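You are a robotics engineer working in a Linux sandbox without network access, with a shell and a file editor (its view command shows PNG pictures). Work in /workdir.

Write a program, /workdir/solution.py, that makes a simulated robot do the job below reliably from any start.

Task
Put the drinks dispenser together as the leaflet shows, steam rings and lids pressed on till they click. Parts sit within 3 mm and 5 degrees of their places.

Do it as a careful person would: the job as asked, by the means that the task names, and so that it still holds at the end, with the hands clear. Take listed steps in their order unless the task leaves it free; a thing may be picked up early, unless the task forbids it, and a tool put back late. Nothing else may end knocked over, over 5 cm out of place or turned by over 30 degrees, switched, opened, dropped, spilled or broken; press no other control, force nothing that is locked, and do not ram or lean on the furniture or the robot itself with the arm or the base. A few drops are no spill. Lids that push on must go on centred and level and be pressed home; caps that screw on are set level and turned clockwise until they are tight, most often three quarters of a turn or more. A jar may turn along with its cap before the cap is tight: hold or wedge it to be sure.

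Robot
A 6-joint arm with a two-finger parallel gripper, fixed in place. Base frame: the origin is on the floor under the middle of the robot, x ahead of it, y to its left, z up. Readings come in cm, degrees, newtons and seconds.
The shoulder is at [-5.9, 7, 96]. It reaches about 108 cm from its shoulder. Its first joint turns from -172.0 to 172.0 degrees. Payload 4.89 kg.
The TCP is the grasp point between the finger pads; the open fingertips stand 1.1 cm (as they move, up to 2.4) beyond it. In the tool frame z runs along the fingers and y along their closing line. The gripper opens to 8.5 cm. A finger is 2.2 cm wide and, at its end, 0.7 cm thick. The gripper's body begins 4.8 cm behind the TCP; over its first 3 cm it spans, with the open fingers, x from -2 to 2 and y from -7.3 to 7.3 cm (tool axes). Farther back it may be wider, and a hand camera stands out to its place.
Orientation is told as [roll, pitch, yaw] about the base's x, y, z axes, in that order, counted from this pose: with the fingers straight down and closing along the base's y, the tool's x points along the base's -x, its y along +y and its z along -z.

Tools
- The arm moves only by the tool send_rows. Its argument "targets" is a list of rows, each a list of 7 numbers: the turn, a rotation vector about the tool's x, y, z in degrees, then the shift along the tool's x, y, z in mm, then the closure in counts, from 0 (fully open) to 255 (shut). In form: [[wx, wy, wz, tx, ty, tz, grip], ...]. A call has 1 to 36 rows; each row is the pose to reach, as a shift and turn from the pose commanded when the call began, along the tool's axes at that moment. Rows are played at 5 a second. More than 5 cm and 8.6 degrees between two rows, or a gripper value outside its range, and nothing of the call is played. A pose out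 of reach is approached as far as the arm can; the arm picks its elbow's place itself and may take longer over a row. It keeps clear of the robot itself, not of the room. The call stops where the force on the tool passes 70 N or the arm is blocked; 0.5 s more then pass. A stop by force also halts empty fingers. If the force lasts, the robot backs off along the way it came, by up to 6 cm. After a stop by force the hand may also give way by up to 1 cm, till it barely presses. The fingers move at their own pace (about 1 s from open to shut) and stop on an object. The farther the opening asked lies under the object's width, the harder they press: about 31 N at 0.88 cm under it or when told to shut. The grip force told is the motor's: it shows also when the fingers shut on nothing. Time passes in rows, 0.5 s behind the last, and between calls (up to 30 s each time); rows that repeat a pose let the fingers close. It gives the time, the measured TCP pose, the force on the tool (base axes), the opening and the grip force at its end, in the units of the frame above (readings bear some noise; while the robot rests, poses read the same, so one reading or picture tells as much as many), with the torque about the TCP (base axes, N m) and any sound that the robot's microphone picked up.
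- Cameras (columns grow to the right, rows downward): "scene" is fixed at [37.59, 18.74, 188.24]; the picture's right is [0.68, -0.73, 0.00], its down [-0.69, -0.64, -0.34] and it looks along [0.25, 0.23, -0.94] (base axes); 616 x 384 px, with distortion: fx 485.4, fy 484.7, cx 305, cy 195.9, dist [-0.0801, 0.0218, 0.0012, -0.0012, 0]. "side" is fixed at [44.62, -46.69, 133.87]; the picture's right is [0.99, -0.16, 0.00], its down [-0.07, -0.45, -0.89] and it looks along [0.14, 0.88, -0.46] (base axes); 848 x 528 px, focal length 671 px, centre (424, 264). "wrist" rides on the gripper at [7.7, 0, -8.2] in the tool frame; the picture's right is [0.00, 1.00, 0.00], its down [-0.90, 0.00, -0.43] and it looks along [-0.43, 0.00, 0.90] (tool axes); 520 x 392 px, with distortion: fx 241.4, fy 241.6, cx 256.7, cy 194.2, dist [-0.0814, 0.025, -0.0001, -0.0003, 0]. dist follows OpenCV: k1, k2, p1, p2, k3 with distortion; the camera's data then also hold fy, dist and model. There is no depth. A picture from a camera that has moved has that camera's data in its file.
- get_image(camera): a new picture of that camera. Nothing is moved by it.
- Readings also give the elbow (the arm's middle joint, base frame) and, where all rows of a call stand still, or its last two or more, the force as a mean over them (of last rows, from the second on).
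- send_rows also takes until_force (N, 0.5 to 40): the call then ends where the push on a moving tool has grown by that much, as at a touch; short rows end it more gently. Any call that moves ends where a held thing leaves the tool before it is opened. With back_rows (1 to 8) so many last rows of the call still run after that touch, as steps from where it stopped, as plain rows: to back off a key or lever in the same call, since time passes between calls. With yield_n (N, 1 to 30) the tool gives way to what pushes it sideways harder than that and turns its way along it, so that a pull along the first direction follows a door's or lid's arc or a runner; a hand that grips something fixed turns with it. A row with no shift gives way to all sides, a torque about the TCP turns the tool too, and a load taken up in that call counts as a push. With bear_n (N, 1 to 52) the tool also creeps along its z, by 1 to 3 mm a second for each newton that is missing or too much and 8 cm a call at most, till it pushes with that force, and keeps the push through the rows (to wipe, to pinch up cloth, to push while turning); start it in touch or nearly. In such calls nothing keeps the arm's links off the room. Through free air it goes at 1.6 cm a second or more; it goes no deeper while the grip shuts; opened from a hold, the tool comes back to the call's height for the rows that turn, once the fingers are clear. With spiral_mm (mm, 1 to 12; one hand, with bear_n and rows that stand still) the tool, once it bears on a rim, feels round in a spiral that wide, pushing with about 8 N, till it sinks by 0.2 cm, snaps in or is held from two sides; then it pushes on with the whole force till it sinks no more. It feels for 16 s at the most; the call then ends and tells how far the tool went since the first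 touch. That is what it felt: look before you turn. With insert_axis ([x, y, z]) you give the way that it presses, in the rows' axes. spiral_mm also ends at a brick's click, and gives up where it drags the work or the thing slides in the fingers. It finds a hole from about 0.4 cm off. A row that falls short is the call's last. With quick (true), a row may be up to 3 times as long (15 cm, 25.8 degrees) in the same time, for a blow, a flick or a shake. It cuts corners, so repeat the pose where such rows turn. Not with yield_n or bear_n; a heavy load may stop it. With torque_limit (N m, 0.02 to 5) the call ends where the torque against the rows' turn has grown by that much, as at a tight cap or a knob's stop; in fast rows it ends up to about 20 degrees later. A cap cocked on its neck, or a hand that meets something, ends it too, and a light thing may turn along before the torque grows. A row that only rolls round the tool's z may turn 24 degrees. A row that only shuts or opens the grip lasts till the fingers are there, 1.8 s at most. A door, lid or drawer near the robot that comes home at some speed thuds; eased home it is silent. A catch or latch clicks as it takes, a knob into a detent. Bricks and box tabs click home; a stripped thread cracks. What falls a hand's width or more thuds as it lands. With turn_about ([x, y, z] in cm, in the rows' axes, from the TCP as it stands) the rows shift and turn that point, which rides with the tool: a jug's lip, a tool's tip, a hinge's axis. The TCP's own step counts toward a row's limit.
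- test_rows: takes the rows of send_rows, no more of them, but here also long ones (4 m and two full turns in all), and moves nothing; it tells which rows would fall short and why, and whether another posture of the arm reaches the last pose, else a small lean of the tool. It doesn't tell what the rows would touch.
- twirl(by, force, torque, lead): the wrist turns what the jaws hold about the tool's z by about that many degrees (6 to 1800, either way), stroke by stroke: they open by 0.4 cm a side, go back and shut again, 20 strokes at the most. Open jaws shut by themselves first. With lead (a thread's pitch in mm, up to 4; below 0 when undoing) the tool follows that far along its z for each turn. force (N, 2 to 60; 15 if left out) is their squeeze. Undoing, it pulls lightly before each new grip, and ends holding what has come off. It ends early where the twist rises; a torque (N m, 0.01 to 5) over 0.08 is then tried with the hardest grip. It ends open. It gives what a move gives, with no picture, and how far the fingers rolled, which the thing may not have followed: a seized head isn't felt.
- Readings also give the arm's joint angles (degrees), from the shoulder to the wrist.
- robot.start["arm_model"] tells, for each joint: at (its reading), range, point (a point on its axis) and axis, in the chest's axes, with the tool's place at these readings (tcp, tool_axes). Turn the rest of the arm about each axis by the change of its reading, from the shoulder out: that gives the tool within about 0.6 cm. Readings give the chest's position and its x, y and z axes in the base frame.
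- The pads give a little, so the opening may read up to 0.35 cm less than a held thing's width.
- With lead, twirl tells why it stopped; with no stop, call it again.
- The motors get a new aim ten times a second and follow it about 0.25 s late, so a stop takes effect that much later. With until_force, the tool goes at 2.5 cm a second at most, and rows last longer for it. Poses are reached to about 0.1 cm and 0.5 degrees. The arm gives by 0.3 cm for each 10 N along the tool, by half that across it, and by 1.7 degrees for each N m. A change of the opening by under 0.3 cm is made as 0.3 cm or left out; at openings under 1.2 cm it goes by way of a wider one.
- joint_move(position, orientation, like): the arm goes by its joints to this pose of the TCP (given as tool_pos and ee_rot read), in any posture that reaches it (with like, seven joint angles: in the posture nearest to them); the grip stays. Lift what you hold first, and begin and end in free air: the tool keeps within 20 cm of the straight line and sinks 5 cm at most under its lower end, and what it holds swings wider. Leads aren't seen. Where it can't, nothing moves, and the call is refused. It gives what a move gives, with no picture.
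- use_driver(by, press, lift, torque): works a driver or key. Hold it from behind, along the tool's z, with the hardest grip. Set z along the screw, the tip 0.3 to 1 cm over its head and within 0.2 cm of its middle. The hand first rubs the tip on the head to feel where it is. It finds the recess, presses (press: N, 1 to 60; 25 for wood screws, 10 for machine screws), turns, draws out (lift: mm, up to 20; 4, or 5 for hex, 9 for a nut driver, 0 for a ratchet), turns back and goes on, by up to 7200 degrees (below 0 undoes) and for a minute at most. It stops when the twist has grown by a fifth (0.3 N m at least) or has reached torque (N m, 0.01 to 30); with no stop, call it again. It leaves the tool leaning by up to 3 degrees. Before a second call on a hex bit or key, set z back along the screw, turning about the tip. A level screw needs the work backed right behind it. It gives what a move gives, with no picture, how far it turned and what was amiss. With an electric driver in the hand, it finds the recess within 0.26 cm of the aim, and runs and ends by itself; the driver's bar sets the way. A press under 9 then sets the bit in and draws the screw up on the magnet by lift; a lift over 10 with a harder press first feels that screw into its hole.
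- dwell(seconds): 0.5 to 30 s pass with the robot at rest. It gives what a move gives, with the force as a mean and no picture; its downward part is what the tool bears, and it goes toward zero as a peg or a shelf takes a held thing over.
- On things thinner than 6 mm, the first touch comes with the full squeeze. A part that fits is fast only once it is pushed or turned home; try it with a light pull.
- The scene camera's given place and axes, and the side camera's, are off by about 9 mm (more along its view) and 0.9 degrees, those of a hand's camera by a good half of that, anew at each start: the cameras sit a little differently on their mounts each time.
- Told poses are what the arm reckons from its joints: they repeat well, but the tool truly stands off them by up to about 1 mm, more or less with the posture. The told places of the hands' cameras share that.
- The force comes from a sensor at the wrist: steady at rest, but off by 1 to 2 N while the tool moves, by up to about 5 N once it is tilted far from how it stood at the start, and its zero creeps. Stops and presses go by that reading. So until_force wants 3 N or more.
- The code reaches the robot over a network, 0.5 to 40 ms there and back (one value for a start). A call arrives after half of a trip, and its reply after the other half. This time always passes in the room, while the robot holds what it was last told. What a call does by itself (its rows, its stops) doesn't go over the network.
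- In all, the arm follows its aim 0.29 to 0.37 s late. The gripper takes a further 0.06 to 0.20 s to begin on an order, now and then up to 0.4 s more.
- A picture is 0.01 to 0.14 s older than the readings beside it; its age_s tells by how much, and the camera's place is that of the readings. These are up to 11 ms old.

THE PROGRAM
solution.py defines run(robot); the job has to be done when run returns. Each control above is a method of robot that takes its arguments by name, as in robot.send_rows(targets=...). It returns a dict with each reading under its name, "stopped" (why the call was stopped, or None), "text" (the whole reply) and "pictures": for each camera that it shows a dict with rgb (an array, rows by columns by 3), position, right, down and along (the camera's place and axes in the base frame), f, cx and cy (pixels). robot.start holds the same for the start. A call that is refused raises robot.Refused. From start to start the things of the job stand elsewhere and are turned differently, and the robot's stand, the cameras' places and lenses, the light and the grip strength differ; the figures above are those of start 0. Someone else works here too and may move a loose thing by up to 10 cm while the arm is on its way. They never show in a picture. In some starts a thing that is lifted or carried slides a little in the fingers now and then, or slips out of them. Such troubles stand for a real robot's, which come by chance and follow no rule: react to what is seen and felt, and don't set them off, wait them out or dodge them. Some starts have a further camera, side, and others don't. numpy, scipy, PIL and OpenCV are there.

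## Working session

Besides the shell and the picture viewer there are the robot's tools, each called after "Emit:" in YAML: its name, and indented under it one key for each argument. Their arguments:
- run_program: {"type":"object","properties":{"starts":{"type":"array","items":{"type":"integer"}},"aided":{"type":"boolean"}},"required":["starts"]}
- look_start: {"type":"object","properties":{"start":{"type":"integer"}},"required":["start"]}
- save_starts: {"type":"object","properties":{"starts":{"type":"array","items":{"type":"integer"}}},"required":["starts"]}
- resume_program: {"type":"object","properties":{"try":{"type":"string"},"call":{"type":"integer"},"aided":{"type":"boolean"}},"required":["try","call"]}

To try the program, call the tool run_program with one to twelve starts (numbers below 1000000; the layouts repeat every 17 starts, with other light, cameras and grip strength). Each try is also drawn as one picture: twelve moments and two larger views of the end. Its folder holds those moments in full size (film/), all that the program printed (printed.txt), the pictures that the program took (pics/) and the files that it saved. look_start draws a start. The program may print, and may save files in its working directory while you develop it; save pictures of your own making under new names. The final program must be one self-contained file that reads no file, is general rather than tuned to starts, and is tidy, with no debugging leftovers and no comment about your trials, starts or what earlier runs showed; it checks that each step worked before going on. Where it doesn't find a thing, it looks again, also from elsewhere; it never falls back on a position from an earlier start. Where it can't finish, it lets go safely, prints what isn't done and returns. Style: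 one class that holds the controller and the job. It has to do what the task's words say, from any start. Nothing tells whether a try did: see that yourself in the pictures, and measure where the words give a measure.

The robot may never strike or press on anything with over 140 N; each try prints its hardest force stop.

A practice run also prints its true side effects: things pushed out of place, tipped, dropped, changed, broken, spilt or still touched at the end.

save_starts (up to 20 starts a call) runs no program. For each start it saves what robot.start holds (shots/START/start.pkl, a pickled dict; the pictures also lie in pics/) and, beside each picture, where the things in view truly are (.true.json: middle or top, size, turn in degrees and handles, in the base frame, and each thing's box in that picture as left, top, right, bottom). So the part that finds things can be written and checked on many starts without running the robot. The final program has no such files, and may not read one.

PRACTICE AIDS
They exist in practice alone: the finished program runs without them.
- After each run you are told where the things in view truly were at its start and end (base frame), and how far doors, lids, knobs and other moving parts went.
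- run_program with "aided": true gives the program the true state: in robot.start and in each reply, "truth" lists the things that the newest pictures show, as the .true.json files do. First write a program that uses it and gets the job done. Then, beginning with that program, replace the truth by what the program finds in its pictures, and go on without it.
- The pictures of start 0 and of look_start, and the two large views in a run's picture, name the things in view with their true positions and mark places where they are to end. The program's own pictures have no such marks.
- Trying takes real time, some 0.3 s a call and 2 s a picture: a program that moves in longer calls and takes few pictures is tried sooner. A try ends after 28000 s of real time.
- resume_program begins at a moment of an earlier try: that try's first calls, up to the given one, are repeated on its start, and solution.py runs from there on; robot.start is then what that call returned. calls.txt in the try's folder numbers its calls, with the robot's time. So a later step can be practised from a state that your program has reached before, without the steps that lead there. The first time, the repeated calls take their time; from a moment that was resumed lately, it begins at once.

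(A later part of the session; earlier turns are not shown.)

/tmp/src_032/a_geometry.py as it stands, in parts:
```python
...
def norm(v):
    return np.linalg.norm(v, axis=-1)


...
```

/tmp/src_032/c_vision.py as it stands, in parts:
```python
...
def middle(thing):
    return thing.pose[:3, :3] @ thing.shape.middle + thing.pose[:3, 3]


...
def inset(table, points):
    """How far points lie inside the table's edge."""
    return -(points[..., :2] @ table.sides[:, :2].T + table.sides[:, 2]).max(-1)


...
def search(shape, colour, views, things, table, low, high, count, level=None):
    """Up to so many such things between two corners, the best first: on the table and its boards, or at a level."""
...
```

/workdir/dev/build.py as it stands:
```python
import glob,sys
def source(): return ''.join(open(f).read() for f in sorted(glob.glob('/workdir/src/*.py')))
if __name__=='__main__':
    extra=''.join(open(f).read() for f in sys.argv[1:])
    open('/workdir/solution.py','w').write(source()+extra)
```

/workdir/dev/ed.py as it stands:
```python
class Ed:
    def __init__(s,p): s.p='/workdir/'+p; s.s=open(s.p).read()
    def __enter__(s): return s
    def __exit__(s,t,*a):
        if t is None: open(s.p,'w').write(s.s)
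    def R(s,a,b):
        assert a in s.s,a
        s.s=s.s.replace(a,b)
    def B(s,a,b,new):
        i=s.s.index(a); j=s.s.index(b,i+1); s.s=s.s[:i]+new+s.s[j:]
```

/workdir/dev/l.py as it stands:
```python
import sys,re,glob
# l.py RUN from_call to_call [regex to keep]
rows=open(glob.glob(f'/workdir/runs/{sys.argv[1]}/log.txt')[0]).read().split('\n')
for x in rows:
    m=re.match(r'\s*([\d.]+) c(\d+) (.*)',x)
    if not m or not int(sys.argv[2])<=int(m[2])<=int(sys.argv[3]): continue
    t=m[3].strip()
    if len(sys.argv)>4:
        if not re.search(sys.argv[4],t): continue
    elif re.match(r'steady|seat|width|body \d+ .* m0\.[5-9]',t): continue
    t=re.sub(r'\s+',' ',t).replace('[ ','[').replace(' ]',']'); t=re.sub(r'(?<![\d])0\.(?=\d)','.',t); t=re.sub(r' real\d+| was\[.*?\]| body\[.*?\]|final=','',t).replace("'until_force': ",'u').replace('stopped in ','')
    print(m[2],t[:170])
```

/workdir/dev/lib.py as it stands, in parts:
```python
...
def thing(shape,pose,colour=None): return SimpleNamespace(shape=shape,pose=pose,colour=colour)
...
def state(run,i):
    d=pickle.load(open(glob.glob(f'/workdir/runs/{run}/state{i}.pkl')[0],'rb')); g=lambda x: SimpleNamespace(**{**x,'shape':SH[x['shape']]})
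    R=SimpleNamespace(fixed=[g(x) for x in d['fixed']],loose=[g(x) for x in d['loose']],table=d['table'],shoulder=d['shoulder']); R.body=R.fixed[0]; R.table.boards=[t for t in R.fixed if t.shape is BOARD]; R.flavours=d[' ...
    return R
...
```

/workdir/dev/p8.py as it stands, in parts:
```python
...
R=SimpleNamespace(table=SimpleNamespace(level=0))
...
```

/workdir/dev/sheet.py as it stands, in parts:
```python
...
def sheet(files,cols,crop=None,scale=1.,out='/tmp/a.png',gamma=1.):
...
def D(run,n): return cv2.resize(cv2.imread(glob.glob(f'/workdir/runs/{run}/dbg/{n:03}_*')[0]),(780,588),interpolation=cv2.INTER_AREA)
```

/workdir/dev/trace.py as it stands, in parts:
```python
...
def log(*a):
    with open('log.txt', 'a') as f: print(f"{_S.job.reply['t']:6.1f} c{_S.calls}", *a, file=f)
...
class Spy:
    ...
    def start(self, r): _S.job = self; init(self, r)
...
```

Emit:
run_program:
  starts: [75,83,84,85,86,87,88,89,90,91,93]
  aided: true

```text
start 75: the program ran to its end; ended at 1132 s after 578 calls; force stops 0; side effects: none; picture: runs/032_start75/film.png
truly, at the start (base frame, cm): drinks dispenser body middle [58.5, 57.1, 81.9], turned -45.0 degrees; drip pan middle [85.4, 40.9, 75.7], turned -45.0 degrees; drip grid middle [77.2, 34.1, 75.5], turned -45.0 degrees; red nozzle middle [66.8, 45.8, 75.5], turned 150.0 degrees; mixing funnel middle [66.0, 35.6, 76.7], turned -45.0 degrees; orange canister middle [52.5, 76.9, 78.3], turned 130.0 degrees; powder stirrer middle [21.4, 88.1, 76.8], turned -114.0 degrees; red nozzle middle [88.7, 24.5, 75.6], turned 113.0 degrees; mixing funnel middle [72.4, 29.3, 76.7], turned -45.0 degrees; cocoa canister middle [41.7, 82.0, 78.3], turned -45.0 degrees; powder stirrer middle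 [33.8, 74.1, 77.8], turned -45.0 degrees; red nozzle middle [87.5, 33.1, 76.6], turned -45.0 degrees; mixing funnel middle [78.8, 22.9, 76.7], turned -45.0 degrees; tea canister middle [37.4, 90.6, 78.3], turned -36.0 degrees; powder stirrer middle [39.6, 55.2, 76.8], turned 44.0 degrees; steam ring middle [61.2, 30.8, 75.7], turned -45.0 degrees
truly, at the end (base frame, cm): drinks dispenser body middle [58.6, 57.1, 81.9], turned -45.0 degrees; drip pan middle [53.5, 52.1, 75.9], turned -45.0 degrees; drip grid middle [55.0, 53.7, 76.5], turned 135.0 degrees; red nozzle middle [49.9, 59.5, 85.1], turned 90.0 degrees; mixing funnel middle [49.9, 59.4, 87.4], turned -26.0 degrees; orange canister middle [53.9, 63.4, 92.3], turned -45.0 degrees; powder stirrer middle [66.7, 54.4, 92.2], turned -137.0 degrees; red nozzle middle [60.9, 48.3, 85.1], turned 124.0 degrees; mixing funnel middle [55.3, 54.0, 87.4], turned -19.0 degrees; cocoa canister middle [59.4, 57.9, 92.3], turned -45.0 degrees; powder stirrer middle [61.3, 60.0, 92.2], turned -45.0 degrees; red nozzle middle [55.3, 54.1, 85.1], turned -23.0 degrees; mixing funnel middle [60.9, 48.3, 87.4], turned -11.0 degrees; tea canister middle [64.8, 52.4, 92.3], turned -45.0 degrees; powder stirrer middle [55.9, 65.3, 92.2], turned -45.0 degrees; steam ring middle [49.9, 59.4, 89.2], turned -22.0 degrees
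The dispenser is assembled.
t1132 real1562 cpu102 rss284

start 83: the program ran to its end; ended at 1233 s after 613 calls; force stops 0; side effects: none; picture: runs/032_start83/film.png
truly, at the start (base frame, cm): drinks dispenser body middle [69.6, 61.1, 81.9], turned 153.0 degrees; drip pan middle [92.5, 40.9, 75.7], turned -45.0 degrees; drip grid middle [84.3, 34.1, 75.5], turned -45.0 degrees; red nozzle middle [81.2, 46.5, 76.6], turned -45.0 degrees; mixing funnel middle [73.1, 35.6, 76.7], turned -45.0 degrees; orange canister middle [55.2, 75.7, 78.3], turned -45.0 degrees; powder stirrer middle [30.5, 87.3, 76.8], turned -12.0 degrees; red nozzle middle [84.9, 42.8, 76.6], turned -45.0 degrees; mixing funnel middle [79.5, 29.3, 76.7], turned -45.0 degrees; cocoa canister middle [48.8, 82.0, 78.3], turned -45.0 degrees; powder stirrer middle [40.9, 74.1, 77.8], turned -45.0 degrees; red nozzle middle [100.5, 28.1, 75.6], turned 141.0 degrees; mixing funnel middle [94.7, 21.8, 75.7], turned 87.0 degrees; tea canister middle [42.4, 88.4, 78.3], turned -45.0 degrees; powder stirrer middle [36.8, 59.3, 77.8], turned -121.0 degrees; steam ring middle [68.3, 30.8, 75.7], turned -45.0 degrees
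truly, at the end (base frame, cm): drinks dispenser body middle [64.5, 51.6, 81.9], turned -121.0 degrees; drip pan middle [58.4, 55.3, 75.9], turned -121.0 degrees; drip grid middle [60.3, 54.2, 76.5], turned 59.0 degrees; red nozzle middle [64.8, 60.6, 85.1], turned -23.0 degrees; mixing funnel middle [64.9, 60.6, 87.4], turned -23.0 degrees; orange canister middle [69.5, 57.7, 92.3], turned -121.0 degrees; powder stirrer middle [63.8, 42.9, 92.2], turned -22.0 degrees; red nozzle middle [60.6, 53.9, 85.1], turned -34.0 degrees; mixing funnel middle [60.6, 54.0, 87.4], turned 11.0 degrees; cocoa canister middle [65.5, 51.1, 92.3], turned -122.0 degrees; powder stirrer middle [67.9, 49.6, 92.2], turned -32.0 degrees; red nozzle middle [56.8, 47.3, 85.1], turned 135.0 degrees; mixing funnel middle [56.8, 47.2, 87.4], turned 111.0 degrees; tea canister middle [61.4, 44.4, 92.3], turned -121.0 degrees; powder stirrer middle [71.9, 56.3, 92.2], turned -112.0 degrees; steam ring middle [64.9, 60.6, 89.2], turned -19.0 degrees
The dispenser is assembled.
t1233 real1663 cpu93 rss272 body:slipped out; body:slipped out; 10:slipped out

start 84: the program ran to its end; ended at 2364 s after 1266 calls; force stops 0; side effects: machine lid2 on the floor; picture: runs/032_start84/film.png
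truly, at the start (base frame, cm): drinks dispenser body middle [65.6, 43.0, 81.9], turned -45.0 degrees; drip pan middle [92.5, 26.7, 75.7], turned -45.0 degrees; drip grid middle [84.3, 19.9, 75.5], turned -45.0 degrees; red nozzle middle [81.3, 39.1, 75.2], turned -140.0 degrees; mixing funnel middle [73.1, 21.5, 76.7], turned -45.0 degrees; orange canister middle [55.2, 61.5, 78.3], turned -45.0 degrees; powder stirrer middle [32.7, 67.0, 77.8], turned -148.0 degrees; red nozzle middle [96.0, 8.6, 75.6], turned 66.0 degrees; mixing funnel middle [79.5, 15.1, 76.7], turned -45.0 degrees; cocoa canister middle [48.8, 67.9, 78.3], turned -45.0 degrees; powder stirrer middle [40.9, 60.0, 77.8], turned -45.0 degrees; red nozzle middle [103.4, 16.8, 75.6], turned 46.0 degrees; mixing funnel middle [85.8, 8.8, 76.7], turned -45.0 degrees; tea canister middle [42.4, 74.2, 78.3], turned -45.0 degrees; powder stirrer middle [44.6, 47.0, 77.8], turned -111.0 degrees; steam ring middle [68.3, 16.7, 75.7], turned -45.0 degrees
truly, at the end (base frame, cm): drinks dispenser body middle [65.6, 43.0, 81.9], turned -45.0 degrees; drip pan middle [60.6, 37.9, 75.9], turned -46.0 degrees; drip grid middle [62.2, 39.4, 76.5], turned 134.0 degrees; red nozzle middle [68.0, 34.3, 85.1], turned 59.0 degrees; mixing funnel middle [56.8, 45.2, 87.4], turned -25.0 degrees; orange canister middle [60.9, 49.3, 92.3], turned -45.0 degrees; powder stirrer middle [73.8, 40.3, 92.2], turned -135.0 degrees; red nozzle middle [56.9, 45.2, 85.1], turned 105.0 degrees; mixing funnel middle [62.4, 39.8, 87.4], turned -22.0 degrees; cocoa canister middle [66.5, 43.7, 92.3], turned -45.0 degrees; powder stirrer middle [68.4, 45.7, 92.2], turned -45.0 degrees; red nozzle middle [62.4, 39.9, 85.1],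 turned 75.0 degrees; mixing funnel middle [68.1, 34.2, 87.4], turned -28.0 degrees; tea canister middle [71.8, 38.3, 92.3], turned -45.0 degrees; powder stirrer middle [62.9, 51.3, 92.2], turned -135.0 degrees; steam ring middle [56.8, 45.2, 89.2], turned -24.0 degrees
Not done: green lid
t2364 real2925 cpu333 rss302 2:part not found; 3:no hold on the part; 16:slipped out; 19:slipped out; 19:no grip on the part; 19:no grip on the part; 19:no grip on the part; 19:part not found; 19:no grip on the part; 19:no grip on the part; 19:no grip on the part; 19:no grip on the part; 19:no grip on the part; 19:no grip on the part; 19:no grip on the part; 19:no grip on the part; 19:no grip on the part; 19:part not found; 1

start 85: the program ran to its end; ended at 1221 s after 621 calls; force stops 0; side effects: none; picture: runs/032_start85/film.png
truly, at the start (base frame, cm): drinks dispenser body middle [66.8, 50.3, 81.9], turned -38.0 degrees; drip pan middle [92.5, 33.8, 75.7], turned -45.0 degrees; drip grid middle [84.3, 27.0, 75.5], turned -45.0 degrees; red nozzle middle [81.2, 39.5, 76.6], turned -45.0 degrees; mixing funnel middle [73.1, 28.6, 76.7], turned -45.0 degrees; orange canister middle [55.2, 68.6, 78.3], turned -45.0 degrees; powder stirrer middle [31.9, 80.8, 76.8], turned -39.0 degrees; red nozzle middle [84.9, 35.8, 76.6], turned -45.0 degrees; mixing funnel middle [79.5, 22.2, 76.7], turned -45.0 degrees; cocoa canister middle [48.8, 75.0, 78.3], turned -45.0 degrees; powder stirrer middle [40.9, 67.0, 77.8], turned -45.0 degrees; red nozzle middle [86.9, 7.4, 75.6], turned 99.0 degrees; mixing funnel middle [90.6, 11.6, 76.3], turned -129.0 degrees; tea canister middle [42.4, 81.3, 78.3], turned -45.0 degrees; powder stirrer middle [48.9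, 48.3, 76.0], turned -132.0 degrees; steam ring middle [68.3, 23.8, 75.7], turned -45.0 degrees
truly, at the end (base frame, cm): drinks dispenser body middle [66.8, 50.3, 81.9], turned -38.0 degrees; drip pan middle [62.5, 44.7, 75.9], turned -38.0 degrees; drip grid middle [63.9, 46.5, 76.5], turned -38.0 degrees; red nozzle middle [57.9, 51.6, 85.1], turned -22.0 degrees; mixing funnel middle [57.9, 51.6, 87.4], turned -52.0 degrees; orange canister middle [61.3, 56.0, 92.3], turned -38.0 degrees; powder stirrer middle [75.3, 48.6, 92.2], turned -36.0 degrees; red nozzle middle [64.0, 46.8, 85.1], turned -30.0 degrees; mixing funnel middle [64.0, 46.8, 87.4], turned -25.0 degrees; cocoa canister middle [67.5, 51.2, 92.3], turned -38.0 degrees; powder stirrer middle [69.2, 53.5, 92.2], turned -37.0 degrees; red nozzle middle [70.1, 41.9, 85.1], turned 135.0 degrees; mixing funnel middle [70.1, 42.0, 87.4], turned -74.0 degrees; tea canister middle [73.6, 46.3, 92.3], turned -38.0 degrees; powder stirrer middle [63.0, 58.3, 92.2], turned -36.0 degrees; steam ring middle [57.9, 51.6, 89.2], turned -17.0 degrees
The dispenser is assembled.
t1221 real1606 cpu101 rss274 1:slipped out; 8:no hold on the part

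start 86: the program ran to its end; ended at 1218 s after 605 calls; force stops 0; side effects: none; picture: runs/032_start86/film.png
truly, at the start (base frame, cm): drinks dispenser body middle [60.2, 57.6, 81.9], turned -43.0 degrees; drip pan middle [85.4, 40.9, 75.7], turned -45.0 degrees; drip grid middle [77.2, 34.1, 75.5], turned -45.0 degrees; red nozzle middle [74.1, 46.5, 76.6], turned -45.0 degrees; mixing funnel middle [66.0, 35.6, 76.7], turned -45.0 degrees; orange canister middle [48.1, 75.7, 78.3], turned -45.0 degrees; powder stirrer middle [28.9, 79.6, 77.8], turned 57.0 degrees; red nozzle middle [94.1, 25.3, 75.2], turned 54.0 degrees; mixing funnel middle [72.4, 29.3, 76.7], turned -45.0 degrees; cocoa canister middle [41.7, 82.0, 78.3], turned -45.0 degrees; powder stirrer middle [33.8, 74.1, 77.8], turned -45.0 degrees; red nozzle middle [95.7, 31.5, 75.6], turned 90.0 degrees; mixing funnel middle [84.3, 17.8, 75.7], turned -18.0 degrees; tea canister middle [35.4, 88.4, 78.3], turned -45.0 degrees; powder stirrer middle [42.9, 66.2, 77.8], turned -111.0 degrees; steam ring middle [61.2, 30.8, 75.7], turned -45.0 degrees
truly, at the end (base frame, cm): drinks dispenser body middle [60.2, 57.6, 81.9], turned -43.0 degrees; drip pan middle [55.2, 52.3, 75.9], turned -44.0 degrees; drip grid middle [56.7, 54.0, 76.5], turned 136.0 degrees; mixing funnel middle [51.3, 59.5, 87.4], turned -29.0 degrees; orange canister middle [55.3, 63.7, 92.3], turned -43.0 degrees; powder stirrer middle [68.5, 55.1, 92.2], turned 46.0 degrees; red nozzle middle [62.8, 49.0, 85.1], turned 19.0 degrees; mixing funnel middle [57.0, 54.1, 87.4], turned -23.0 degrees; cocoa canister middle [61.0, 58.3, 92.3], turned -43.0 degrees; powder stirrer middle [62.8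, 60.4, 92.2], turned -43.0 degrees; red nozzle middle [57.0, 54.2, 85.1], turned 125.0 degrees; mixing funnel middle [62.8, 49.0, 87.4], turned 48.0 degrees; tea canister middle [66.6, 53.0, 92.3], turned -43.0 degrees; powder stirrer middle [57.2, 65.7, 92.2], turned -131.0 degrees; steam ring middle [51.3, 59.5, 89.2], turned -14.0 degrees; orange canister lid middle [57.2, 65.8, 96.4], turned -43.0 degrees
The dispenser is assembled.
t1218 real1673 cpu98 rss273

start 87: the program ran to its end; ended at 1144 s after 588 calls; force stops 0; side effects: none; picture: runs/032_start87/film.png
truly, at the start (base frame, cm): drinks dispenser body middle [67.4, 56.0, 81.9], turned 54.0 degrees; drip pan middle [89.0, 37.3, 75.7], turned -45.0 degrees; drip grid middle [80.8, 30.5, 75.5], turned -45.0 degrees; red nozzle middle [76.5, 45.5, 76.6], turned -62.0 degrees; mixing funnel middle [69.6, 32.1, 76.7], turned -45.0 degrees; orange canister middle [51.2, 72.7, 78.3], turned -46.0 degrees; powder stirrer middle [28.5, 79.7, 77.8], turned 109.0 degrees; red nozzle middle [68.2, 22.6, 76.6], turned 141.0 degrees; mixing funnel middle [75.9, 25.7, 76.7], turned -45.0 degrees; cocoa canister middle [45.0, 79.1, 78.3], turned -46.0 degrees; powder stirrer middle [36.9, 71.4, 77.8], turned -46.0 degrees; red nozzle middle [90.9, 19.4, 75.6], turned -22.0 degrees; mixing funnel middle [96.7, 22.8, 75.7], turned -28.0 degrees; tea canister middle [38.7, 85.6, 78.3], turned -46.0 degrees; powder stirrer middle [40.0, 61.8, 77.8], turned 155.0 degrees; steam ring middle [64.8, 27.3, 75.7], turned -45.0 degrees
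truly, at the end (base frame, cm): drinks dispenser body middle [67.4, 56.0, 81.9], turned 54.0 degrees; drip pan middle [73.2, 51.8, 75.9], turned 54.0 degrees; drip grid middle [71.4, 53.1, 76.5], turned -126.0 degrees; red nozzle middle [66.5, 47.0, 85.1], turned -51.0 degrees; mixing funnel middle [66.5, 47.0, 87.4], turned 12.0 degrees; orange canister middle [62.0, 50.2, 92.3], turned 54.0 degrees; powder stirrer middle [68.8, 64.7, 92.2], turned 55.0 degrees; red nozzle middle [71.1, 53.3, 85.1], turned 161.0 degrees; mixing funnel middle [71.1, 53.2, 87.4], turned -31.0 degrees; cocoa canister middle [66.5, 56.7, 92.3], turned 54.0 degrees; powder stirrer middle [64.2, 58.4, 92.2], turned -35.0 degrees; red nozzle middle [75.6, 59.7, 85.1], turned 2.0 degrees; mixing funnel middle [75.6, 59.8, 87.4], turned -41.0 degrees; tea canister middle [71.0, 63.0, 92.3], turned 54.0 degrees; powder stirrer middle [59.6, 51.9, 92.2], turned 145.0 degrees; steam ring middle [66.5, 47.0, 89.2], turned -24.0 degrees
The dispenser is assembled.
t1144 real1561 cpu98 rss265

start 88: the program ran to its end; ended at 1201 s after 607 calls; force stops 0; side effects: none; picture: runs/032_start88/film.png
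truly, at the start (base frame, cm): drinks dispenser body middle [56.3, 42.5, 81.9], turned -131.0 degrees; drip pan middle [81.9, 30.3, 75.7], turned -45.0 degrees; drip grid middle [73.7, 23.5, 75.5], turned -45.0 degrees; red nozzle middle [70.7, 38.6, 76.6], turned -36.0 degrees; mixing funnel middle [62.5, 25.0, 76.7], turned -45.0 degrees; orange canister middle [50.4, 65.5, 78.3], turned 80.0 degrees; powder stirrer middle [27.1, 78.1, 77.8], turned -141.0 degrees; red nozzle middle [74.2, 32.2, 76.6], turned -45.0 degrees; mixing funnel middle [89.4, 16.6, 76.2], turned 121.0 degrees; cocoa canister middle [37.9, 70.2, 78.3], turned -48.0 degrees; powder stirrer middle [29.5, 62.7, 77.8], turned -48.0 degrees; red nozzle middle [84.0, 22.5, 76.6], turned -45.0 degrees; mixing funnel middle [80.9, 6.8, 75.7], turned -83.0 degrees; tea canister middle [38.6, 85.4, 77.3], turned -135.0 degrees; powder stirrer middle [41.0, 56.2, 77.8], turned 121.0 degrees; steam ring middle [57.7, 20.2, 75.7], turned -45.0 degrees
truly, at the end (base frame, cm): drinks dispenser body middle [56.3, 45.6, 81.9], turned -115.0 degrees; drip pan middle [49.8, 48.6, 75.9], turned -115.0 degrees; drip grid middle [51.9, 47.7, 76.5], turned 65.0 degrees; mixing funnel middle [55.7, 54.6, 87.4], turned 32.0 degrees; orange canister middle [60.7, 52.2, 92.3], turned -115.0 degrees; powder stirrer middle [59.8, 43.9, 92.2], turned 154.0 degrees; mixing funnel middle [52.3, 47.6, 87.4], turned 158.0 degrees; cocoa canister middle [57.3, 45.1, 92.3], turned -115.0 degrees; powder stirrer middle [63.2, 50.9, 92.2], turned -116.0 degrees; red nozzle middle [49.0, 40.5, 85.1], turned -18.0 degrees; mixing funnel middle [49.0, 40.6, 87.4], turned -39.0 degrees; tea canister middle [54.1, 38.1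, 92.3], turned -115.0 degrees; powder stirrer middle [56.6, 36.9, 92.2], turned 63.0 degrees; steam ring middle [55.7, 54.6, 89.2], turned -9.0 degrees; orange canister lid middle [63.2, 51.0, 96.3], turned -115.0 degrees; steam ring middle [52.3, 47.6, 89.2], turned 38.0 degrees
The dispenser is assembled.
t1201 real1595 cpu97 rss273

start 89: the program ran to its end; ended at 1465 s after 713 calls; force stops 0; side effects: none; picture: runs/032_start89/film.png
truly, at the start (base frame, cm): drinks dispenser body middle [61.7, 53.6, 81.9], turned -133.0 degrees; drip pan middle [92.5, 40.9, 75.7], turned -45.0 degrees; drip grid middle [84.3, 34.1, 75.5], turned -45.0 degrees; red nozzle middle [72.2, 47.3, 75.2], turned -133.0 degrees; mixing funnel middle [73.1, 35.6, 76.7], turned -45.0 degrees; orange canister middle [55.2, 75.0, 78.3], turned -45.0 degrees; powder stirrer middle [24.8, 85.6, 75.3], turned -119.0 degrees; red nozzle middle [104.8, 30.2, 75.2], turned -99.0 degrees; mixing funnel middle [79.5, 29.3, 76.7], turned -45.0 degrees; cocoa canister middle [48.8, 81.3, 78.3], turned -45.0 degrees; powder stirrer middle [38.5, 72.1, 77.8], turned -139.0 degrees; red nozzle middle [97.6, 24.2, 75.6], turned 90.0 degrees; mixing funnel middle [85.8, 22.9, 76.7], turned -45.0 degrees; tea canister middle [45.2, 93.7, 78.3], turned -150.0 degrees; powder stirrer middle [47.3, 67.1, 77.8], turned -45.0 degrees; steam ring middle [68.3, 30.8, 75.7], turned -45.0 degrees
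truly, at the end (base frame, cm): drinks dispenser body middle [64.0, 53.9, 81.9], turned -116.0 degrees; drip pan middle [57.5, 57.1, 75.9], turned -116.0 degrees; drip grid middle [59.5, 56.0, 76.5], turned 64.0 degrees; mixing funnel middle [63.6, 63.0, 87.4], turned -70.0 degrees; orange canister middle [68.4, 60.5, 92.3], turned -116.0 degrees; powder stirrer middle [64.1, 45.3, 92.2], turned -27.0 degrees; red nozzle middle [56.5, 48.9, 85.1], turned -87.0 degrees; mixing funnel middle [60.1, 55.9, 87.4], turned 11.0 degrees; cocoa canister middle [65.0, 53.5, 92.3], turned -116.0 degrees; powder stirrer middle [67.4, 52.3, 92.2], turned 155.0 degrees; red nozzle middle [60.0, 55.9, 85.1], turned 109.0 degrees; mixing funnel middle [56.5, 48.9, 87.4], turned -12.0 degrees; tea canister middle [61.6, 46.5, 92.3], turned -116.0 degrees; powder stirrer middle [70.9, 59.3, 92.2], turned -28.0 degrees; steam ring middle [63.6, 63.0, 89.2], turned -25.0 degrees; orange canister lid middle [71.0, 59.2, 96.4], turned 64.0 degrees
The dispenser is assembled.
t1465 real1928 cpu125 rss271

start 90: the program ran to its end; ended at 1245 s after 631 calls; force stops 0; side effects: none; picture: runs/032_start90/film.png
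truly, at the start (base frame, cm): drinks dispenser body middle [57.2, 41.6, 81.9], turned 139.0 degrees; drip pan middle [81.9, 23.2, 75.7], turned -45.0 degrees; drip grid middle [73.7, 16.4, 75.5], turned -45.0 degrees; red nozzle middle [70.6, 28.8, 76.6], turned -45.0 degrees; mixing funnel middle [62.5, 18.0, 76.7], turned -45.0 degrees; orange canister middle [45.0, 58.1, 78.3], turned -45.0 degrees; powder stirrer middle [24.8, 74.6, 76.8], turned -149.0 degrees; red nozzle middle [83.4, 3.9, 75.6], turned -60.0 degrees; mixing funnel middle [68.9, 11.6, 76.7], turned -45.0 degrees; cocoa canister middle [38.7, 64.5, 78.3], turned -45.0 degrees; powder stirrer middle [30.7, 56.6, 77.8], turned -45.0 degrees; red nozzle middle [89.9, 6.5, 75.2], turned 23.0 degrees; mixing funnel middle [75.2, 5.2, 76.7], turned -45.0 degrees; tea canister middle [32.3, 70.9, 78.3], turned -45.0 degrees; powder stirrer middle [37.1, 50.2, 77.8], turned -45.0 degrees; steam ring middle [75.0, -6.1, 74.7], turned 70.0 degrees
truly, at the end (base frame, cm): drinks dispenser body middle [54.2, 38.6, 81.9], turned 139.0 degrees; drip pan middle [59.0, 44.1, 75.9], turned 139.0 degrees; drip grid middle [57.5, 42.3, 76.5], turned 139.0 degrees; mixing funnel middle [63.0, 37.0, 87.4], turned -7.0 degrees; orange canister middle [59.5, 32.7, 92.3], turned 139.0 degrees; powder stirrer middle [45.9, 40.7, 92.2], turned 140.0 degrees; red nozzle middle [57.3, 42.0, 85.1], turned -25.0 degrees; mixing funnel middle [57.3, 41.9, 87.4], turned -8.0 degrees; cocoa canister middle [53.6, 37.8, 92.3], turned 139.0 degrees; powder stirrer middle [51.7, 35.7, 92.2], turned -41.0 degrees; red nozzle middle [51.3, 47.1, 85.1], turned -25.0 degrees; mixing funnel middle [51.3, 47.1, 87.4], turned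 -6.0 degrees; tea canister middle [47.7, 42.9, 92.3], turned 139.0 degrees; powder stirrer middle [57.7, 30.6, 92.2], turned -41.0 degrees; steam ring middle [51.3, 47.1, 89.2], turned 117.0 degrees; orange canister lid middle [57.7, 30.6, 96.3], turned 139.0 degrees
The dispenser is assembled.
t1244 real1674 cpu105 rss277 12:isn't where it was

start 91: the program ran to its end; ended at 1321 s after 655 calls; force stops 0; side effects: none; picture: runs/032_start91/film.png
truly, at the start (base frame, cm): drinks dispenser body middle [60.4, 48.6, 81.9], turned -152.0 degrees; drip pan middle [85.4, 33.8, 75.7], turned -45.0 degrees; drip grid middle [77.2, 27.0, 75.5], turned -45.0 degrees; red nozzle middle [74.1, 39.5, 76.6], turned -45.0 degrees; mixing funnel middle [66.0, 28.6, 76.7], turned -45.0 degrees; orange canister middle [48.1, 68.6, 78.3], turned -45.0 degrees; powder stirrer middle [21.8, 81.5, 76.8], turned 48.0 degrees; red nozzle middle [89.6, 16.3, 75.6], turned 38.0 degrees; mixing funnel middle [72.4, 22.2, 76.7], turned -45.0 degrees; cocoa canister middle [41.7, 75.0, 78.3], turned -45.0 degrees; powder stirrer middle [33.8, 67.0, 77.8], turned -45.0 degrees; red nozzle middle [95.5, 17.6, 75.6], turned -42.0 degrees; mixing funnel middle [78.8, 15.8, 76.7], turned -45.0 degrees; tea canister middle [35.4, 81.3, 78.3], turned -45.0 degrees; powder stirrer middle [42.6, 52.1, 76.8], turned 137.0 degrees; steam ring middle [61.1, 21.9, 75.7], turned 50.0 degrees
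truly, at the end (base frame, cm): drinks dispenser body middle [57.4, 48.9, 81.9], turned -160.0 degrees; drip pan middle [54.9, 55.5, 75.9], turned -160.0 degrees; drip grid middle [55.8, 53.4, 76.5], turned 20.0 degrees; red nozzle middle [63.2, 55.8, 85.1], turned -34.0 degrees; mixing funnel middle [63.2, 55.8, 87.4], turned -18.0 degrees; orange canister middle [65.1, 50.6, 92.3], turned -160.0 degrees; powder stirrer middle [58.8, 45.2, 92.2], turned 20.0 degrees; red nozzle middle [55.8, 53.2, 85.1], turned 79.0 degrees; mixing funnel middle [55.7, 53.1, 87.4], turned -10.0 degrees; cocoa canister middle [57.7, 47.8, 92.3], turned -160.0 degrees; powder stirrer middle [66.0, 47.9, 92.2], turned -70.0 degrees; red nozzle middle [48.6, 50.5, 85.1], turned 95.0 degrees; mixing funnel middle [48.6, 50.5, 87.4], turned -8.0 degrees; tea canister middle [50.5, 45.2, 92.3], turned -160.0 degrees; powder stirrer middle [51.4, 42.5, 92.2], turned 109.0 degrees; steam ring middle [63.2, 55.8, 89.2], turned 73.0 degrees
The dispenser is assembled.
t1321 real1747 cpu118 rss270 15:no hold on the part

start 93: the program ran to its end; ended at 891 s after 474 calls; force stops 0; side effects: none; picture: runs/032_start93/film.png
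truly, at the start (base frame, cm): drinks dispenser body middle [60.4, 45.5, 81.9], turned -42.0 degrees; drip pan middle [86.3, 27.1, 75.7], turned -50.0 degrees; drip grid middle [77.6, 21.0, 75.5], turned -50.0 degrees; red nozzle middle [75.5, 33.7, 76.6], turned -50.0 degrees; mixing funnel middle [89.3, 8.1, 76.2], turned -145.0 degrees; orange canister middle [48.1, 61.5, 78.3], turned -45.0 degrees; powder stirrer middle [29.8, 74.9, 77.8], turned -52.0 degrees; red nozzle middle [78.9, 29.7, 76.6], turned -50.0 degrees; mixing funnel middle [72.4, 16.6, 76.7], turned -50.0 degrees; cocoa canister middle [41.7, 67.9, 78.3], turned -45.0 degrees; powder stirrer middle [33.8, 60.0, 77.8], turned -45.0 degrees; red nozzle middle [87.8, 19.2, 76.6], turned -50.0 degrees; mixing funnel middle [78.2, 9.7, 76.7], turned -50.0 degrees; tea canister middle [39.9, 79.2, 78.3], turned 156.0 degrees; powder stirrer middle [43.8, 51.9, 77.8], turned 40.0 degrees; steam ring middle [63.3, 18.4, 75.7], turned 147.0 degrees
truly, at the end (base frame, cm): drinks dispenser body middle [60.4, 45.5, 81.9], turned -42.0 degrees; drip pan middle [55.6, 40.1, 75.9], turned -42.0 degrees; drip grid middle [57.2, 41.8, 76.5], turned 138.0 degrees; red nozzle middle [51.6, 47.2, 85.1], turned -22.0 degrees; mixing funnel middle [63.2, 37.0, 87.4], turned -76.0 degrees; orange canister middle [48.1, 61.5, 78.3], turned -45.0 degrees; powder stirrer middle [29.8, 74.9, 77.8], turned -52.0 degrees; red nozzle middle [57.4, 42.1, 85.1], turned -37.0 degrees; mixing funnel middle [51.7, 47.3, 87.4], turned -21.0 degrees; cocoa canister middle [41.7, 67.9, 78.3], turned -45.0 degrees; powder stirrer middle [33.8, 60.0, 77.8], turned -45.0 degrees; red nozzle middle [63.2, 37.0, 85.1], turned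 -29.0 degrees; mixing funnel middle [57.3, 42.1, 87.4], turned -17.0 degrees; tea canister middle [39.9, 79.2, 78.3], turned 156.0 degrees; powder stirrer middle [43.8, 51.9, 77.8], turned 40.0 degrees; steam ring middle [51.7, 47.3, 89.2], turned 172.0 degrees
Not done: blue steam ring, blue steam ring, orange canister, brown canister, green canister, white stirrer, white stirrer, white stirrer, orange lid, brown lid, green lid
t891 real1221 cpu103 rss278 9:no grip on the part; 9:no grip on the part; 9:no grip on the part; 9:no grip on the part; 9:no grip on the part; 9:no grip on the part; 9:no grip on the part; 9:no grip on the part; 9:no grip on the part; 9:no grip on the part; 9:no grip on the part; 9:no grip on the part; 9:no grip on the part; 9:no grip on the part; 9:no grip on the part
```

```bash
cd /workdir/dev; for r in ../runs/032_*; do echo "$(basename $r): $(awk '/FLIP$/{f=1} /== step 10/{f=0} f&&/located|grasp|FLIPPED|!!/{if($3=="located")printf "%s ", $(NF>8?NF-3:NF); else if($3=="grasp") printf "[%s %s %s] ", $8,$9,$10; else printf "%s ", $3}' $r/log.txt | cut -c1-260)"; done; python l.py 032_start93 0 9999 | awk '/FLIP$/{f=1} f' | head -50
```

```text
032_start75: [w5.2 lean45 phi45] [74.15 [w5.2 lean46 phi135] [66.32 FLIPPED [66.3 [w5.2 lean45 phi135] [74.11 [w5.2 lean45 phi45] 
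032_start83: [w5.2 lean45 phi45] [83.79 [w5.2 lean38 phi125] [74.48 FLIPPED [74.48 [w5.2 lean45 phi135] [74.54 [w5.2 lean30 phi60] 
032_start84: [w5.2 lean45 phi45] 10.14 [w5.2 lean45 phi135] [16.24 FLIPPED [16.26 [w5.2 lean45 phi135] 10.29 [w5.2 lean45 phi45] 
032_start85: [w5.2 lean45 phi45] [73.12 [w5.2 lean45 phi135] [73.2 FLIPPED [73.2 [w5.2 lean55 phi125] [73.33 [w5.2 lean45 phi45] 
032_start86: [w5.2 lean45 phi45] [76.87 [w5.2 lean35 phi125] [66.68 FLIPPED [66.71 [w5.2 lean55 phi125] [77.33 [w5.2 lean45 phi45] 
032_start87: [w5.2 lean45 phi45] [77.01 [w5.2 lean45 phi135] [69.35 FLIPPED [69.33 [w5.2 lean45 phi135] [77.41 [w5.2 lean45 phi45] 
032_start88: [w5.2 lean45 phi45] [74.21 [w5.2 lean45 phi135] [64.3 FLIPPED [64.34 [w5.2 lean45 phi135] [74.27 [w5.2 lean60 phi30] 
032_start89: [w5.2 lean60 phi60] [81.81 [w5.2 lean45 phi135] [73.87 FLIPPED [73.84 [w5.2 lean45 phi135] [82.03 [w5.2 lean30 phi60] 
032_start90: [w5.2 lean45 phi45] [63.12 [w5.2 lean45 phi135] 1.09 FLIPPED 1.1 [w5.2 lean45 phi135] [63.17 [w5.2 lean45 phi45] 
032_start91: [w5.2 lean45 phi45] [74.35 [w5.2 lean45 phi135] [66.45 FLIPPED [66.42 [w5.2 lean45 phi135] [74.62 [w5.2 lean45 phi45] 
032_start93: [w5.2 lean45 phi45] true[ [w5.2 lean35 phi30] tilt1 !! tilt0 !! tilt0 !! tilt1 !! tilt1 !! tilt1 !! tilt1 !! tilt1 !! tilt1 !! tilt0 !! tilt1 !! true[0.12 !! true[0.14 !! tilt0 !! tilt0 !! 
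248 FLIP
248 grasp ring blue False cost18.1 w5.2 lean45 phi45 st47
252 refit ring v1 m.82 e6.3 g.82 flat [-.01 -.05 -0.] #31
258 body 1 [.03 .01 0. .01] m.48 e3.2
258 hold ring m.65 w5.16 [.11 .02 .02] [0. -.01 .01] #32
267 refit ring v2 m.11 e-2.2 g.17 flat [-.09 .05 0.] #34
275 refit ring v6 m.17 e-2.2 g.24 flat [.48 -.12 -0.] #36
275 located ring m.64 [51.32 47.63 89.51] tilt6 true[.18 -.23 -.31]
275 grasp ring blue False cost19.7 w5.2 lean35 phi30 st58
279 refit ring v1 m.40 e1.6 g.40 tilt6 [-.13 -.14 -0.] true[.31 -.09 -.3] #37
282 > {} mean force: [-1.25, 1.1, 5.6] | row 2: the held thing left the tool [-1. .5 2.5]
293 refit ring v4 m.63 e3.8 g.63 tilt1 [.02 -.2 .09] true[.16 .02 .05]
293 refit funnel v4 m.73 e14.1 g.73 tilt0 [-.03 .01 .02] true[.07 -.01 .09]
293 refit funnel v4 m.76 e15.0 g.76 tilt0 [-.01 -.01 .04] true[.09 -.02 .09]
293 refit grid v4 m.70 e14.9 g.70 tilt1 [0. -0. .11] true[.2 .07 -.08]
293 look_over 9 9
293 == step 9 steam ring
297 refit ring v2 m.68 e3.9 g.68 tilt1 [.39 -.25 -.42] true[.11 .06 .11]
297 located ring m.68 [51.59 47.24 89.09] tilt1 true[.11 .06 .11]
297 !! no grip on the part
305 refit ring v4 m.67 e9.2 g.67 tilt1 [.08 -.19 .06] true[.1 .04 .08]
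305 refit funnel v4 m.76 e14.9 g.76 tilt0 [-.03 .02 0.] true[.07 -.01 .11]
305 refit funnel v4 m.78 e15.5 g.78 tilt0 [-.01 -.01 .03] true[.09 -.01 .1]
305 refit grid v4 m.76 e15.1 g.76 tilt1 [.08 .07 -.13] true[.13 .01 .16]
305 look_over 9 9
305 == step 9 steam ring
309 refit ring v2 m.62 e3.2 g.62 tilt0 [.01 .02 -.02] true[.11 .04 .13]
309 located ring m.62 [51.59 47.26 89.07] tilt0 true[.11 .04 .13]
309 !! no grip on the part
317 refit ring v4 m.68 e9.2 g.68 tilt0 [.04 -.19 .05] true[.13 .02 .09]
317 refit funnel v4 m.78 e15.3 g.78 tilt0 [-.02 .02 .01] true[.06 -.02 .1]
317 refit funnel v4 m.77 e15.2 g.77 tilt0 [-0. -.01 .03] true[.08 -.02 .1]
317 refit grid v4 m.70 e15.5 g.70 tilt1 [.06 .07 -.06] true[.14 -0. .08]
317 look_over 9 9
317 == step 9 steam ring
321 refit ring v2 m.67 e3.8 g.67 tilt0 [.02 -.05 .08] true[.09 .08 .05]
321 located ring m.67 [51.61 47.22 89.15] tilt0 true[.09 .08 .05]
321 !! no grip on the part
329 refit ring v4 m.67 e8.6 g.67 tilt1 [.06 -.22 .06] true[.1 .03 .07]
329 refit funnel v4 m.75 e14.2 g.75 tilt0 [-.02 .02 .01] true[.05 -.02 .09]
329 refit funnel v4 m.76 e14.9 g.76 tilt0 [-.01 -.02 .03] true[.08 -.03 .09]
329 refit grid v4 m.68 e15.8 g.68 tilt5 [-.17 -.06 .24] true[.36 .12 -.22]
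329 look_over 9 9
329 == step 9 steam ring
333 refit ring v2 m.72 e4.0 g.72 tilt1 [-.01 .06 -.12] true[.1 .03 .17]
333 located ring m.72 [51.6 47.27 89.03] tilt1 true[.1 .03 .17]
333 !! no grip on the part
341 refit ring v4 m.70 e9.7 g.70 tilt0 [.07 -.18 .04] true[.11 .04 .09]
341 refit funnel v4 m.79 e15.4 g.79 tilt0 [0. .03 .01] true[.05 0. .09]
341 refit funnel v4 m.75 e14.5 g.75 tilt0 [0. .01 .03] true[.09 -.01 .09]
```

```bash
cd /workdir/dev && python l.py 032_start84 0 9999 | awk '/step 19/{f=1} f' | grep -v "refit [srg]" | head -50
```

```text
738 == step 19 lid
743 refit lid v2 m.64 e7.0 g.64 tilt12 [-.08 -.02 -0.]
743 located lid m.64 [21.73 57.82 75.8] tilt12
743 grasp lid green True cost.8 w1.0 lean12 phi0 st45
747 refit lid v1 m.66 e4.5 g.66 tilt12 [-0. .01 .01] #85
752 > {} heard: thud, thud, thud | row 7: the held thing left the tool [-.2 -.8 -.5]
752 !! the part slipped out
753 > {} mean force: [-.77, -1.55, -.07] | heard: thud [-1.1 -1.4 -.1]
761 refit lid v4 m.70 e11.5 g.70 tilt1 [.03 -.07 .07]
761 refit lid v4 m.67 e11.1 g.67 tilt0 [.01 -.01 -.01]
761 look_over 19 19
765 refit lid v2 m.05 e-3.3 g.14 tilt13 [-.02 -.02 -.02] #87
773 refit lid v6 m.05 e-6.0 g.15 tilt12 [.02 .07 -.06] #89
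773 == step 19 lid
849 refit lid v2 m.35 e.6 g.39 tilt3 [-.06 -.36 -.07] #91
857 refit lid v6 m.37 e1.2 g.40 tilt5 [-.01 -.23 -.01] #93
857 located lid m.37 [73.88 40.09 90.39] tilt5
857 !! no grip on the part
865 refit lid v4 m.66 e10.2 g.66 tilt1 [.03 -.07 .07]
865 refit lid v4 m.62 e9.3 g.62 tilt0 [.03 -0. -.03]
865 look_over 19 19
865 == step 19 lid
869 refit lid v2 m.27 e.1 g.34 tilt8 [-.07 .05 .01] #95
877 refit lid v6 m.36 e1.2 g.43 tilt8 [-.06 .06 -.02] #97
877 located lid m.36 [73.82 40.15 90.38] tilt8
877 !! no grip on the part
885 refit lid v4 m.67 e10.6 g.67 tilt0 [.03 -.09 .08]
885 refit lid v4 m.68 e10.9 g.68 tilt0 [.03 -.01 0.]
885 look_over 19 19
885 == step 19 lid
889 refit lid v2 m.34 e.6 g.38 tilt10 [-.01 -.01 .09] #99
897 refit lid v6 m.42 e1.8 g.46 tilt9 [-.01 -.01 .04] #101
897 located lid m.42 [73.81 40.14 90.41] tilt9
897 !! no grip on the part
905 refit lid v4 m.65 e10.0 g.65 tilt0 [.04 -.05 .07]
905 refit lid v4 m.62 e9.4 g.62 tilt0 [.04 .02 -.03]
905 look_over 19 19
905 == step 19 lid
909 refit lid v2 m.25 e.0 g.29 tilt10 [-.01 .02 -.05] #103
917 refit lid v6 m.36 e1.3 g.40 tilt9 [-.01 .01 -.04] #105
917 !! part not found
925 refit lid v4 m.69 e11.1 g.69 tilt0 [.03 -.08 .08]
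925 refit lid v4 m.68 e11.2 g.68 tilt0 [.02 -.02 -.01]
925 look_over 19 19
925 == step 19 lid
1001 refit lid v2 m.30 e.2 g.33 tilt6 [.15 -.11 .05] #107
1009 refit lid v6 m.34 e1.0 g.37 tilt3 [-.08 -.29 .07] #109
1009 located lid m.34 [73.81 40.04 90.43] tilt3
1009 !! no grip on the part
1017 refit lid v4 m.66 e10.2 g.66 tilt1 [.04 -.06 .07]
```

```bash
cd /workdir/dev && cat > w12.py <<'EOF'
from lib import *
import re,os
n=0;runs=0
for d in sorted(glob.glob('/workdir/runs/02[0-7]_start*')+glob.glob('/workdir/runs/03[02]_start*')):
    if not os.path.exists(d+'/log.txt') or not os.path.exists(d+'/state0.pkl'): continue
    L=open(d+'/log.txt').read().split('\n')
    if any('DROP' in x for x in L): continue
    runs+=1
    try: R=state(d.split('/')[-1],0)
    except Exception: continue
    for i,x in enumerate(L):
        if '!! the part slipped out' in x:
            g=next(y for y in L[i::-1] if ' grasp ' in y).split()[3]
            f=lambda y: np.array(re.search(r'\[([^\]]*)\]',y)[1].split(),float)
            nx=next((y for y in L[i:] if f'located {g}' in y or 'not found' in y),'')
            h=next(y for y in L[i::-1] if '>' in y)
            p=f(nx) if 'located' in nx else None
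            print(d.split('/')[-1],g,h.count('thud'),None if p is None else (p.round(0),f'inset{inset(R.table,p[None])[0]:.0f}',re.search(r'tilt\d+',nx)[0],re.search(r' m[\d.]+',nx)[0])); n+=1
print(runs,n)
EOF
python w12.py; grep -l "on the floor" ../runs/*/*.txt 2>/dev/null | head; ls ../runs/032_start84; sed -n 750,753p ../runs/032_start84/calls.txt
```

```text
022_start1 lid 1 (array([30., 54., 75.]), 'inset1', 'tilt0', ' m0.65')
023_start16 nozzle 1 (array([53., 65., 76.]), 'inset31', 'tilt76', ' m0.39')
023_start6 ring 0 (array([62., 19., 75.]), 'inset4', 'tilt1', ' m0.75')
024_start8 nozzle 0 (array([88., 19., 77.]), 'inset13', 'tilt0', ' m0.69')
024_start8 lid 0 (array([16., 64., 76.]), 'inset9', 'tilt13', ' m0.60')
027_start39 ring 1 (array([62., 14., 76.]), 'inset11', 'tilt0', ' m0.73')
027_start39 lid 1 (array([23., 51., 76.]), 'inset9', 'tilt0', ' m0.65')
027_start41 canister 0 (array([35., 84., 78.]), 'inset27', 'tilt0', ' m0.72')
030_start66 ring 1 (array([86., 17., 76.]), 'inset8', 'tilt0', ' m0.76')
030_start72 nozzle 0 (array([34., 78., 76.]), 'inset16', 'tilt76', ' m0.63')
030_start72 canister 1 (array([55., 75., 78.]), 'inset29', 'tilt0', ' m0.67')
030_start72 canister 0 (array([47., 79., 78.]), 'inset26', 'tilt0', ' m0.66')
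030_start72 lid 1 (array([33., 71., 76.]), 'inset11', 'tilt152', ' m0.62')
030_start79 lid 0 (array([80.,  4., 76.]), 'inset10', 'tilt0', ' m0.60')
030_start79 lid 0 (array([80.,  4., 76.]), 'inset10', 'tilt0', ' m0.59')
032_start83 body 0 None
032_start83 body 0 None
032_start83 ring 0 (array([86., 18., 76.]), 'inset8', 'tilt0', ' m0.63')
032_start84 stirrer 0 (array([33., 67., 78.]), 'inset17', 'tilt0', ' m0.63')
032_start84 lid 3 (array([74., 40., 90.]), 'inset28', 'tilt5', ' m0.37')
032_start85 grid 0 (array([57., 50., 86.]), 'inset18', 'tilt2', ' m0.77')
63 21
calls.txt
dbg
film
film.png
log.txt
pics
printed.txt
solution.py
state0.pkl
state1.pkl
state10.pkl
state11.pkl
state12.pkl
state13.pkl
state14.pkl
state15.pkl
state16.pkl
state17.pkl
state18.pkl
state19.pkl
state2.pkl
state3.pkl
state4.pkl
state5.pkl
state6.pkl
state7.pkl
state8.pkl
state9.pkl
views.pkl
750 1430.9 s send_rows
751 1432.8 s send_rows
752 1435.0 s send_rows
753 1439.5 s send_rows
```

```bash
cd /workdir/dev && cat > /tmp/e1.py <<'EOF'
from ed import Ed
with Ed('src/c_vision.py') as e:
    e.R('''    """Judges the thing, and doubts it where it would hang in the air or reach into something."""
''','''    """Judges the thing, and doubts it where it would hang in the air, reach into something or double a known one."""
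''')
    e.R('''        thing.evidence = min(thing.evidence, 0.6 * thing.evidence)
''','''        thing.evidence = min(thing.evidence, 0.6 * thing.evidence)
    if any(t.shape is thing.shape and norm(middle(t) - middle(thing)) < 0.4 * t.shape.radius for t in others):
        thing.match, thing.evidence = 0, -9
''')
with Ed('src/d_planning.py') as e:
    e.R('''    cruise = room.table.level + 12 if norm(end[:2, 3] - start[:2, 3]) > 6 else -np.inf''','''    cruise = room.table.level + 12 if norm(end[:2, 3] - start[:2, 3]) > 6 and not len(load) else -np.inf''')
EOF
PYTHONPATH=. python /tmp/e1.py; for x in "84 part.not.found" "84 no.hold" "85 no.hold" "90 isn.t" "91 no.hold"; do set -- $x; echo "--- $x"; python l.py 032_start$1 0 9999 | grep -m1 -B7 -A7 "!!.*$2" | grep -v "refit \(grid\|funnel\) v4" | cut -c1-130; done
```

```text
--- 84 part.not.found
158 PROUD .03 lean12
158 feel short .42 [.01 -.03 -.42]
161 refit grid v1 m.77 e12.5 g.77 tilt0 [.09 -.04 -.03] true[.07 .07 -.04] #9
161 home? True [.18 -.05 -.03 -.07 .33 -.22]
161 == step 2 nozzle
167 refit nozzle v2 m.36 e1.7 g.39 flat [-.04 .02 0.] true[0. .02 .11] #11
175 refit nozzle v6 m.28 e.9 g.40 flat [-.03 .02 0.] true[-.01 .03 .11] #13
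175 !! part not found
183 look_over 2 2
183 == step 2 nozzle
183 grasp nozzle red True cost1.1 w2.8 lean15 phi15 st75
186 refit nozzle v1 m.57 e3.3 g.64 flat [.03 .02 0.] true[.07 0. .1] #14
193 hold nozzle m.11 w2.72 [0. 0. 0.] [0. 0. 0.] true[.04 .02 .16] #15
196 lead_in True tool-way [.03 .03 -.05]
--- 84 no.hold
193 hold nozzle m.11 w2.72 [0. 0. 0.] [0. 0. 0.] true[.04 .02 .16] #15
196 lead_in True tool-way [.03 .03 -.05]
199 refit nozzle v1 m.53 e2.6 g.53 tilt0 [.04 .01 0.] true[.09 .02 .08] #16
199 home? True [-0. .06 0. .18 .4 105.04]
199 == step 3 nozzle
199 grasp nozzle red True cost2.6 w2.8 lean30 phi30 st76
203 refit nozzle v1 m.57 e3.4 g.60 flat [-.02 .04 0.] true[.02 -.02 .1] #17
208 !! no hold on the part
217 refit nozzle v4 m.76 e5.6 g.76 tilt2 [.01 -.01 -.01] true[.08 .03 .11]
217 look_over 3 3
217 == step 3 nozzle
221 refit nozzle v2 m.04 e-3.2 g.10 flat [-.06 -.04 0.] #19
229 refit nozzle v6 m.03 e-5.8 g.07 flat [.02 .05 0.] #21
229 located nozzle m.68 [97.69 9.14 75.5] tilt0 true[.11 -.04 .1]
--- 85 no.hold
241 feel short .16 [-.03 -.04 -.15]
241 lead_in True tool-way [-0. .05 .05]
244 refit funnel v1 m.45 e2.8 g.60 tilt0 [.01 -.04 -.01] true[-.02 .02 .02] #28
244 home? True [.02 -.03 -0. .27 .19 135.]
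244 == step 8 steam ring
244 grasp ring blue True cost2.4 w5.2 lean0 phi0 st56
248 refit ring v1 m.73 e5.3 g.73 flat [.01 0. -0.] true[-.04 .11 .03] #29
253 !! no hold on the part
262 look_over 8 8
262 == step 8 steam ring
266 refit ring v2 m.04 e-3.3 g.11 flat [.07 .1 0.] #31
--- 90 isn.t
425 hold canister m.39 w5.38 [0. .01 -0.] [-.01 -.02 .02] true[.09 -.08 .04] #55
428 lead_in True tool-way [.06 .01 .03]
431 refit canister v1 m.34 e1.2 g.57 tilt0 [-.04 .01 -.01] true[.03 -.11 .05] #56
431 home? True [.05 .02 -0. .12 -.09 -.26]
431 == step 12 canister
431 grasp canister brown True cost.9 w7.2 lean0 phi0 st62
435 refit canister v1 m.02 e-3.7 g.07 flat [.02 .09 -0.] #57
435 !! the part isn't where it was
445 refit canister v4 m.49 e7.9 g.65 tilt0 [.03 -.02 .06] true[-.02 -.07 -.03]
445 refit ring v4 m.72 e10.2 g.72 tilt0 [-.07 .01 -.05] true[.04 -.11 .06]
445 refit ring v4 m.69 e10.0 g.69 tilt0 [.01 .01 -.15]
445 refit ring v4 m.66 e8.1 g.66 tilt1 [-.08 -.02 -.02]
445 look_over 12 12
445 == step 12 canister
--- 91 no.hold
499 hold stirrer m.71 w1.4 [-.11 -.02 -.02] [.01 -0. -0.] true[.06 -.03 .15] #61
502 lead_in True tool-way [.05 .03 -.09]
505 refit stirrer v1 m.69 e4.4 g.69 tilt0 [-.1 -.06 -.01] true[-.05 .04 .17] #62
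505 home? True [.1 -.02 -.01 -.23 -.12 -90.28]
505 == step 15 stirrer
505 grasp stirrer white True cost.3 w1.4 lean0 phi0 st72
509 refit stirrer v1 m.74 e6.7 g.74 flat [-.03 -.01 -0.] true[-.04 .02 .07] #63
514 !! no hold on the part
523 refit stirrer v4 m.49 e4.1 g.59 tilt1 [-.01 -.04 .11] true[-.03 .08 .07]
523 refit canister v4 m.64 e13.0 g.64 tilt0 [-0. .04 .03] true[.07 .01 .07]
523 refit canister v4 m.68 e13.9 g.68 tilt0 [.01 .03 -.01] true[-.01 -.05 .08]
523 refit ring v4 m.67 e8.0 g.67 tilt1 [-0. .02 -.02]
523 refit ring v4 m.72 e9.0 g.72 tilt1 [-.05 -.08 -.05]
523 refit ring v4 m.76 e9.9 g.76 tilt0 [.04 -.11 -.06] true[-.03 .05 .1]Traceback (most recent call last):
  File "/workdir/dev/l.py", line 12, in <module>
    print(m[2],t[:170])
    ~~~~~^^^^^^^^^^^^^^
BrokenPipeError: [Errno 32] Broken pipe
```

```bash
cd /workdir/dev && python l.py 032_start84 229 330 | grep -v "refit \(grid\|funnel\) v4" | cut -c1-130 | head -30; python - <<'EOF'
from sheet import *
sheet([D('032_start84',n) for n in (10,11,13,15)],2)
EOF
```

```text
229 refit nozzle v6 m.03 e-5.8 g.07 flat [.02 .05 0.] #21
229 located nozzle m.68 [97.69 9.14 75.5] tilt0 true[.11 -.04 .1]
233 refit nozzle v2 m.58 e4.8 g.63 flat [0. -.01 -0.] true[.11 -.03 .1]
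233 located nozzle m.57 [97.69 9.13 75.5] tilt0 true[.11 -.03 .1]
233 grasp nozzle red True cost1.0 w2.8 lean15 phi15 st76
237 refit nozzle v1 m.65 e4.1 g.66 flat [.01 .01 0.] true[.1 -.04 .1] #22
244 hold nozzle m.19 w2.72 [0. 0. 0.] [0. 0. 0.] true[.09 -.02 .09] #23
247 lead_in True tool-way [-.04 .01 -.13]
250 refit nozzle v1 m.66 e3.8 g.66 tilt0 [-.01 .05 0.] true[.01 .02 .1] #24
250 home? True [-.02 -0. -.01 -.19 .19 60.02]
250 == step 4 nozzle
328 refit nozzle v2 m.39 e2.1 g.42 tilt76 [-.02 .07 .05] true[-0. .04 .06] #26
```

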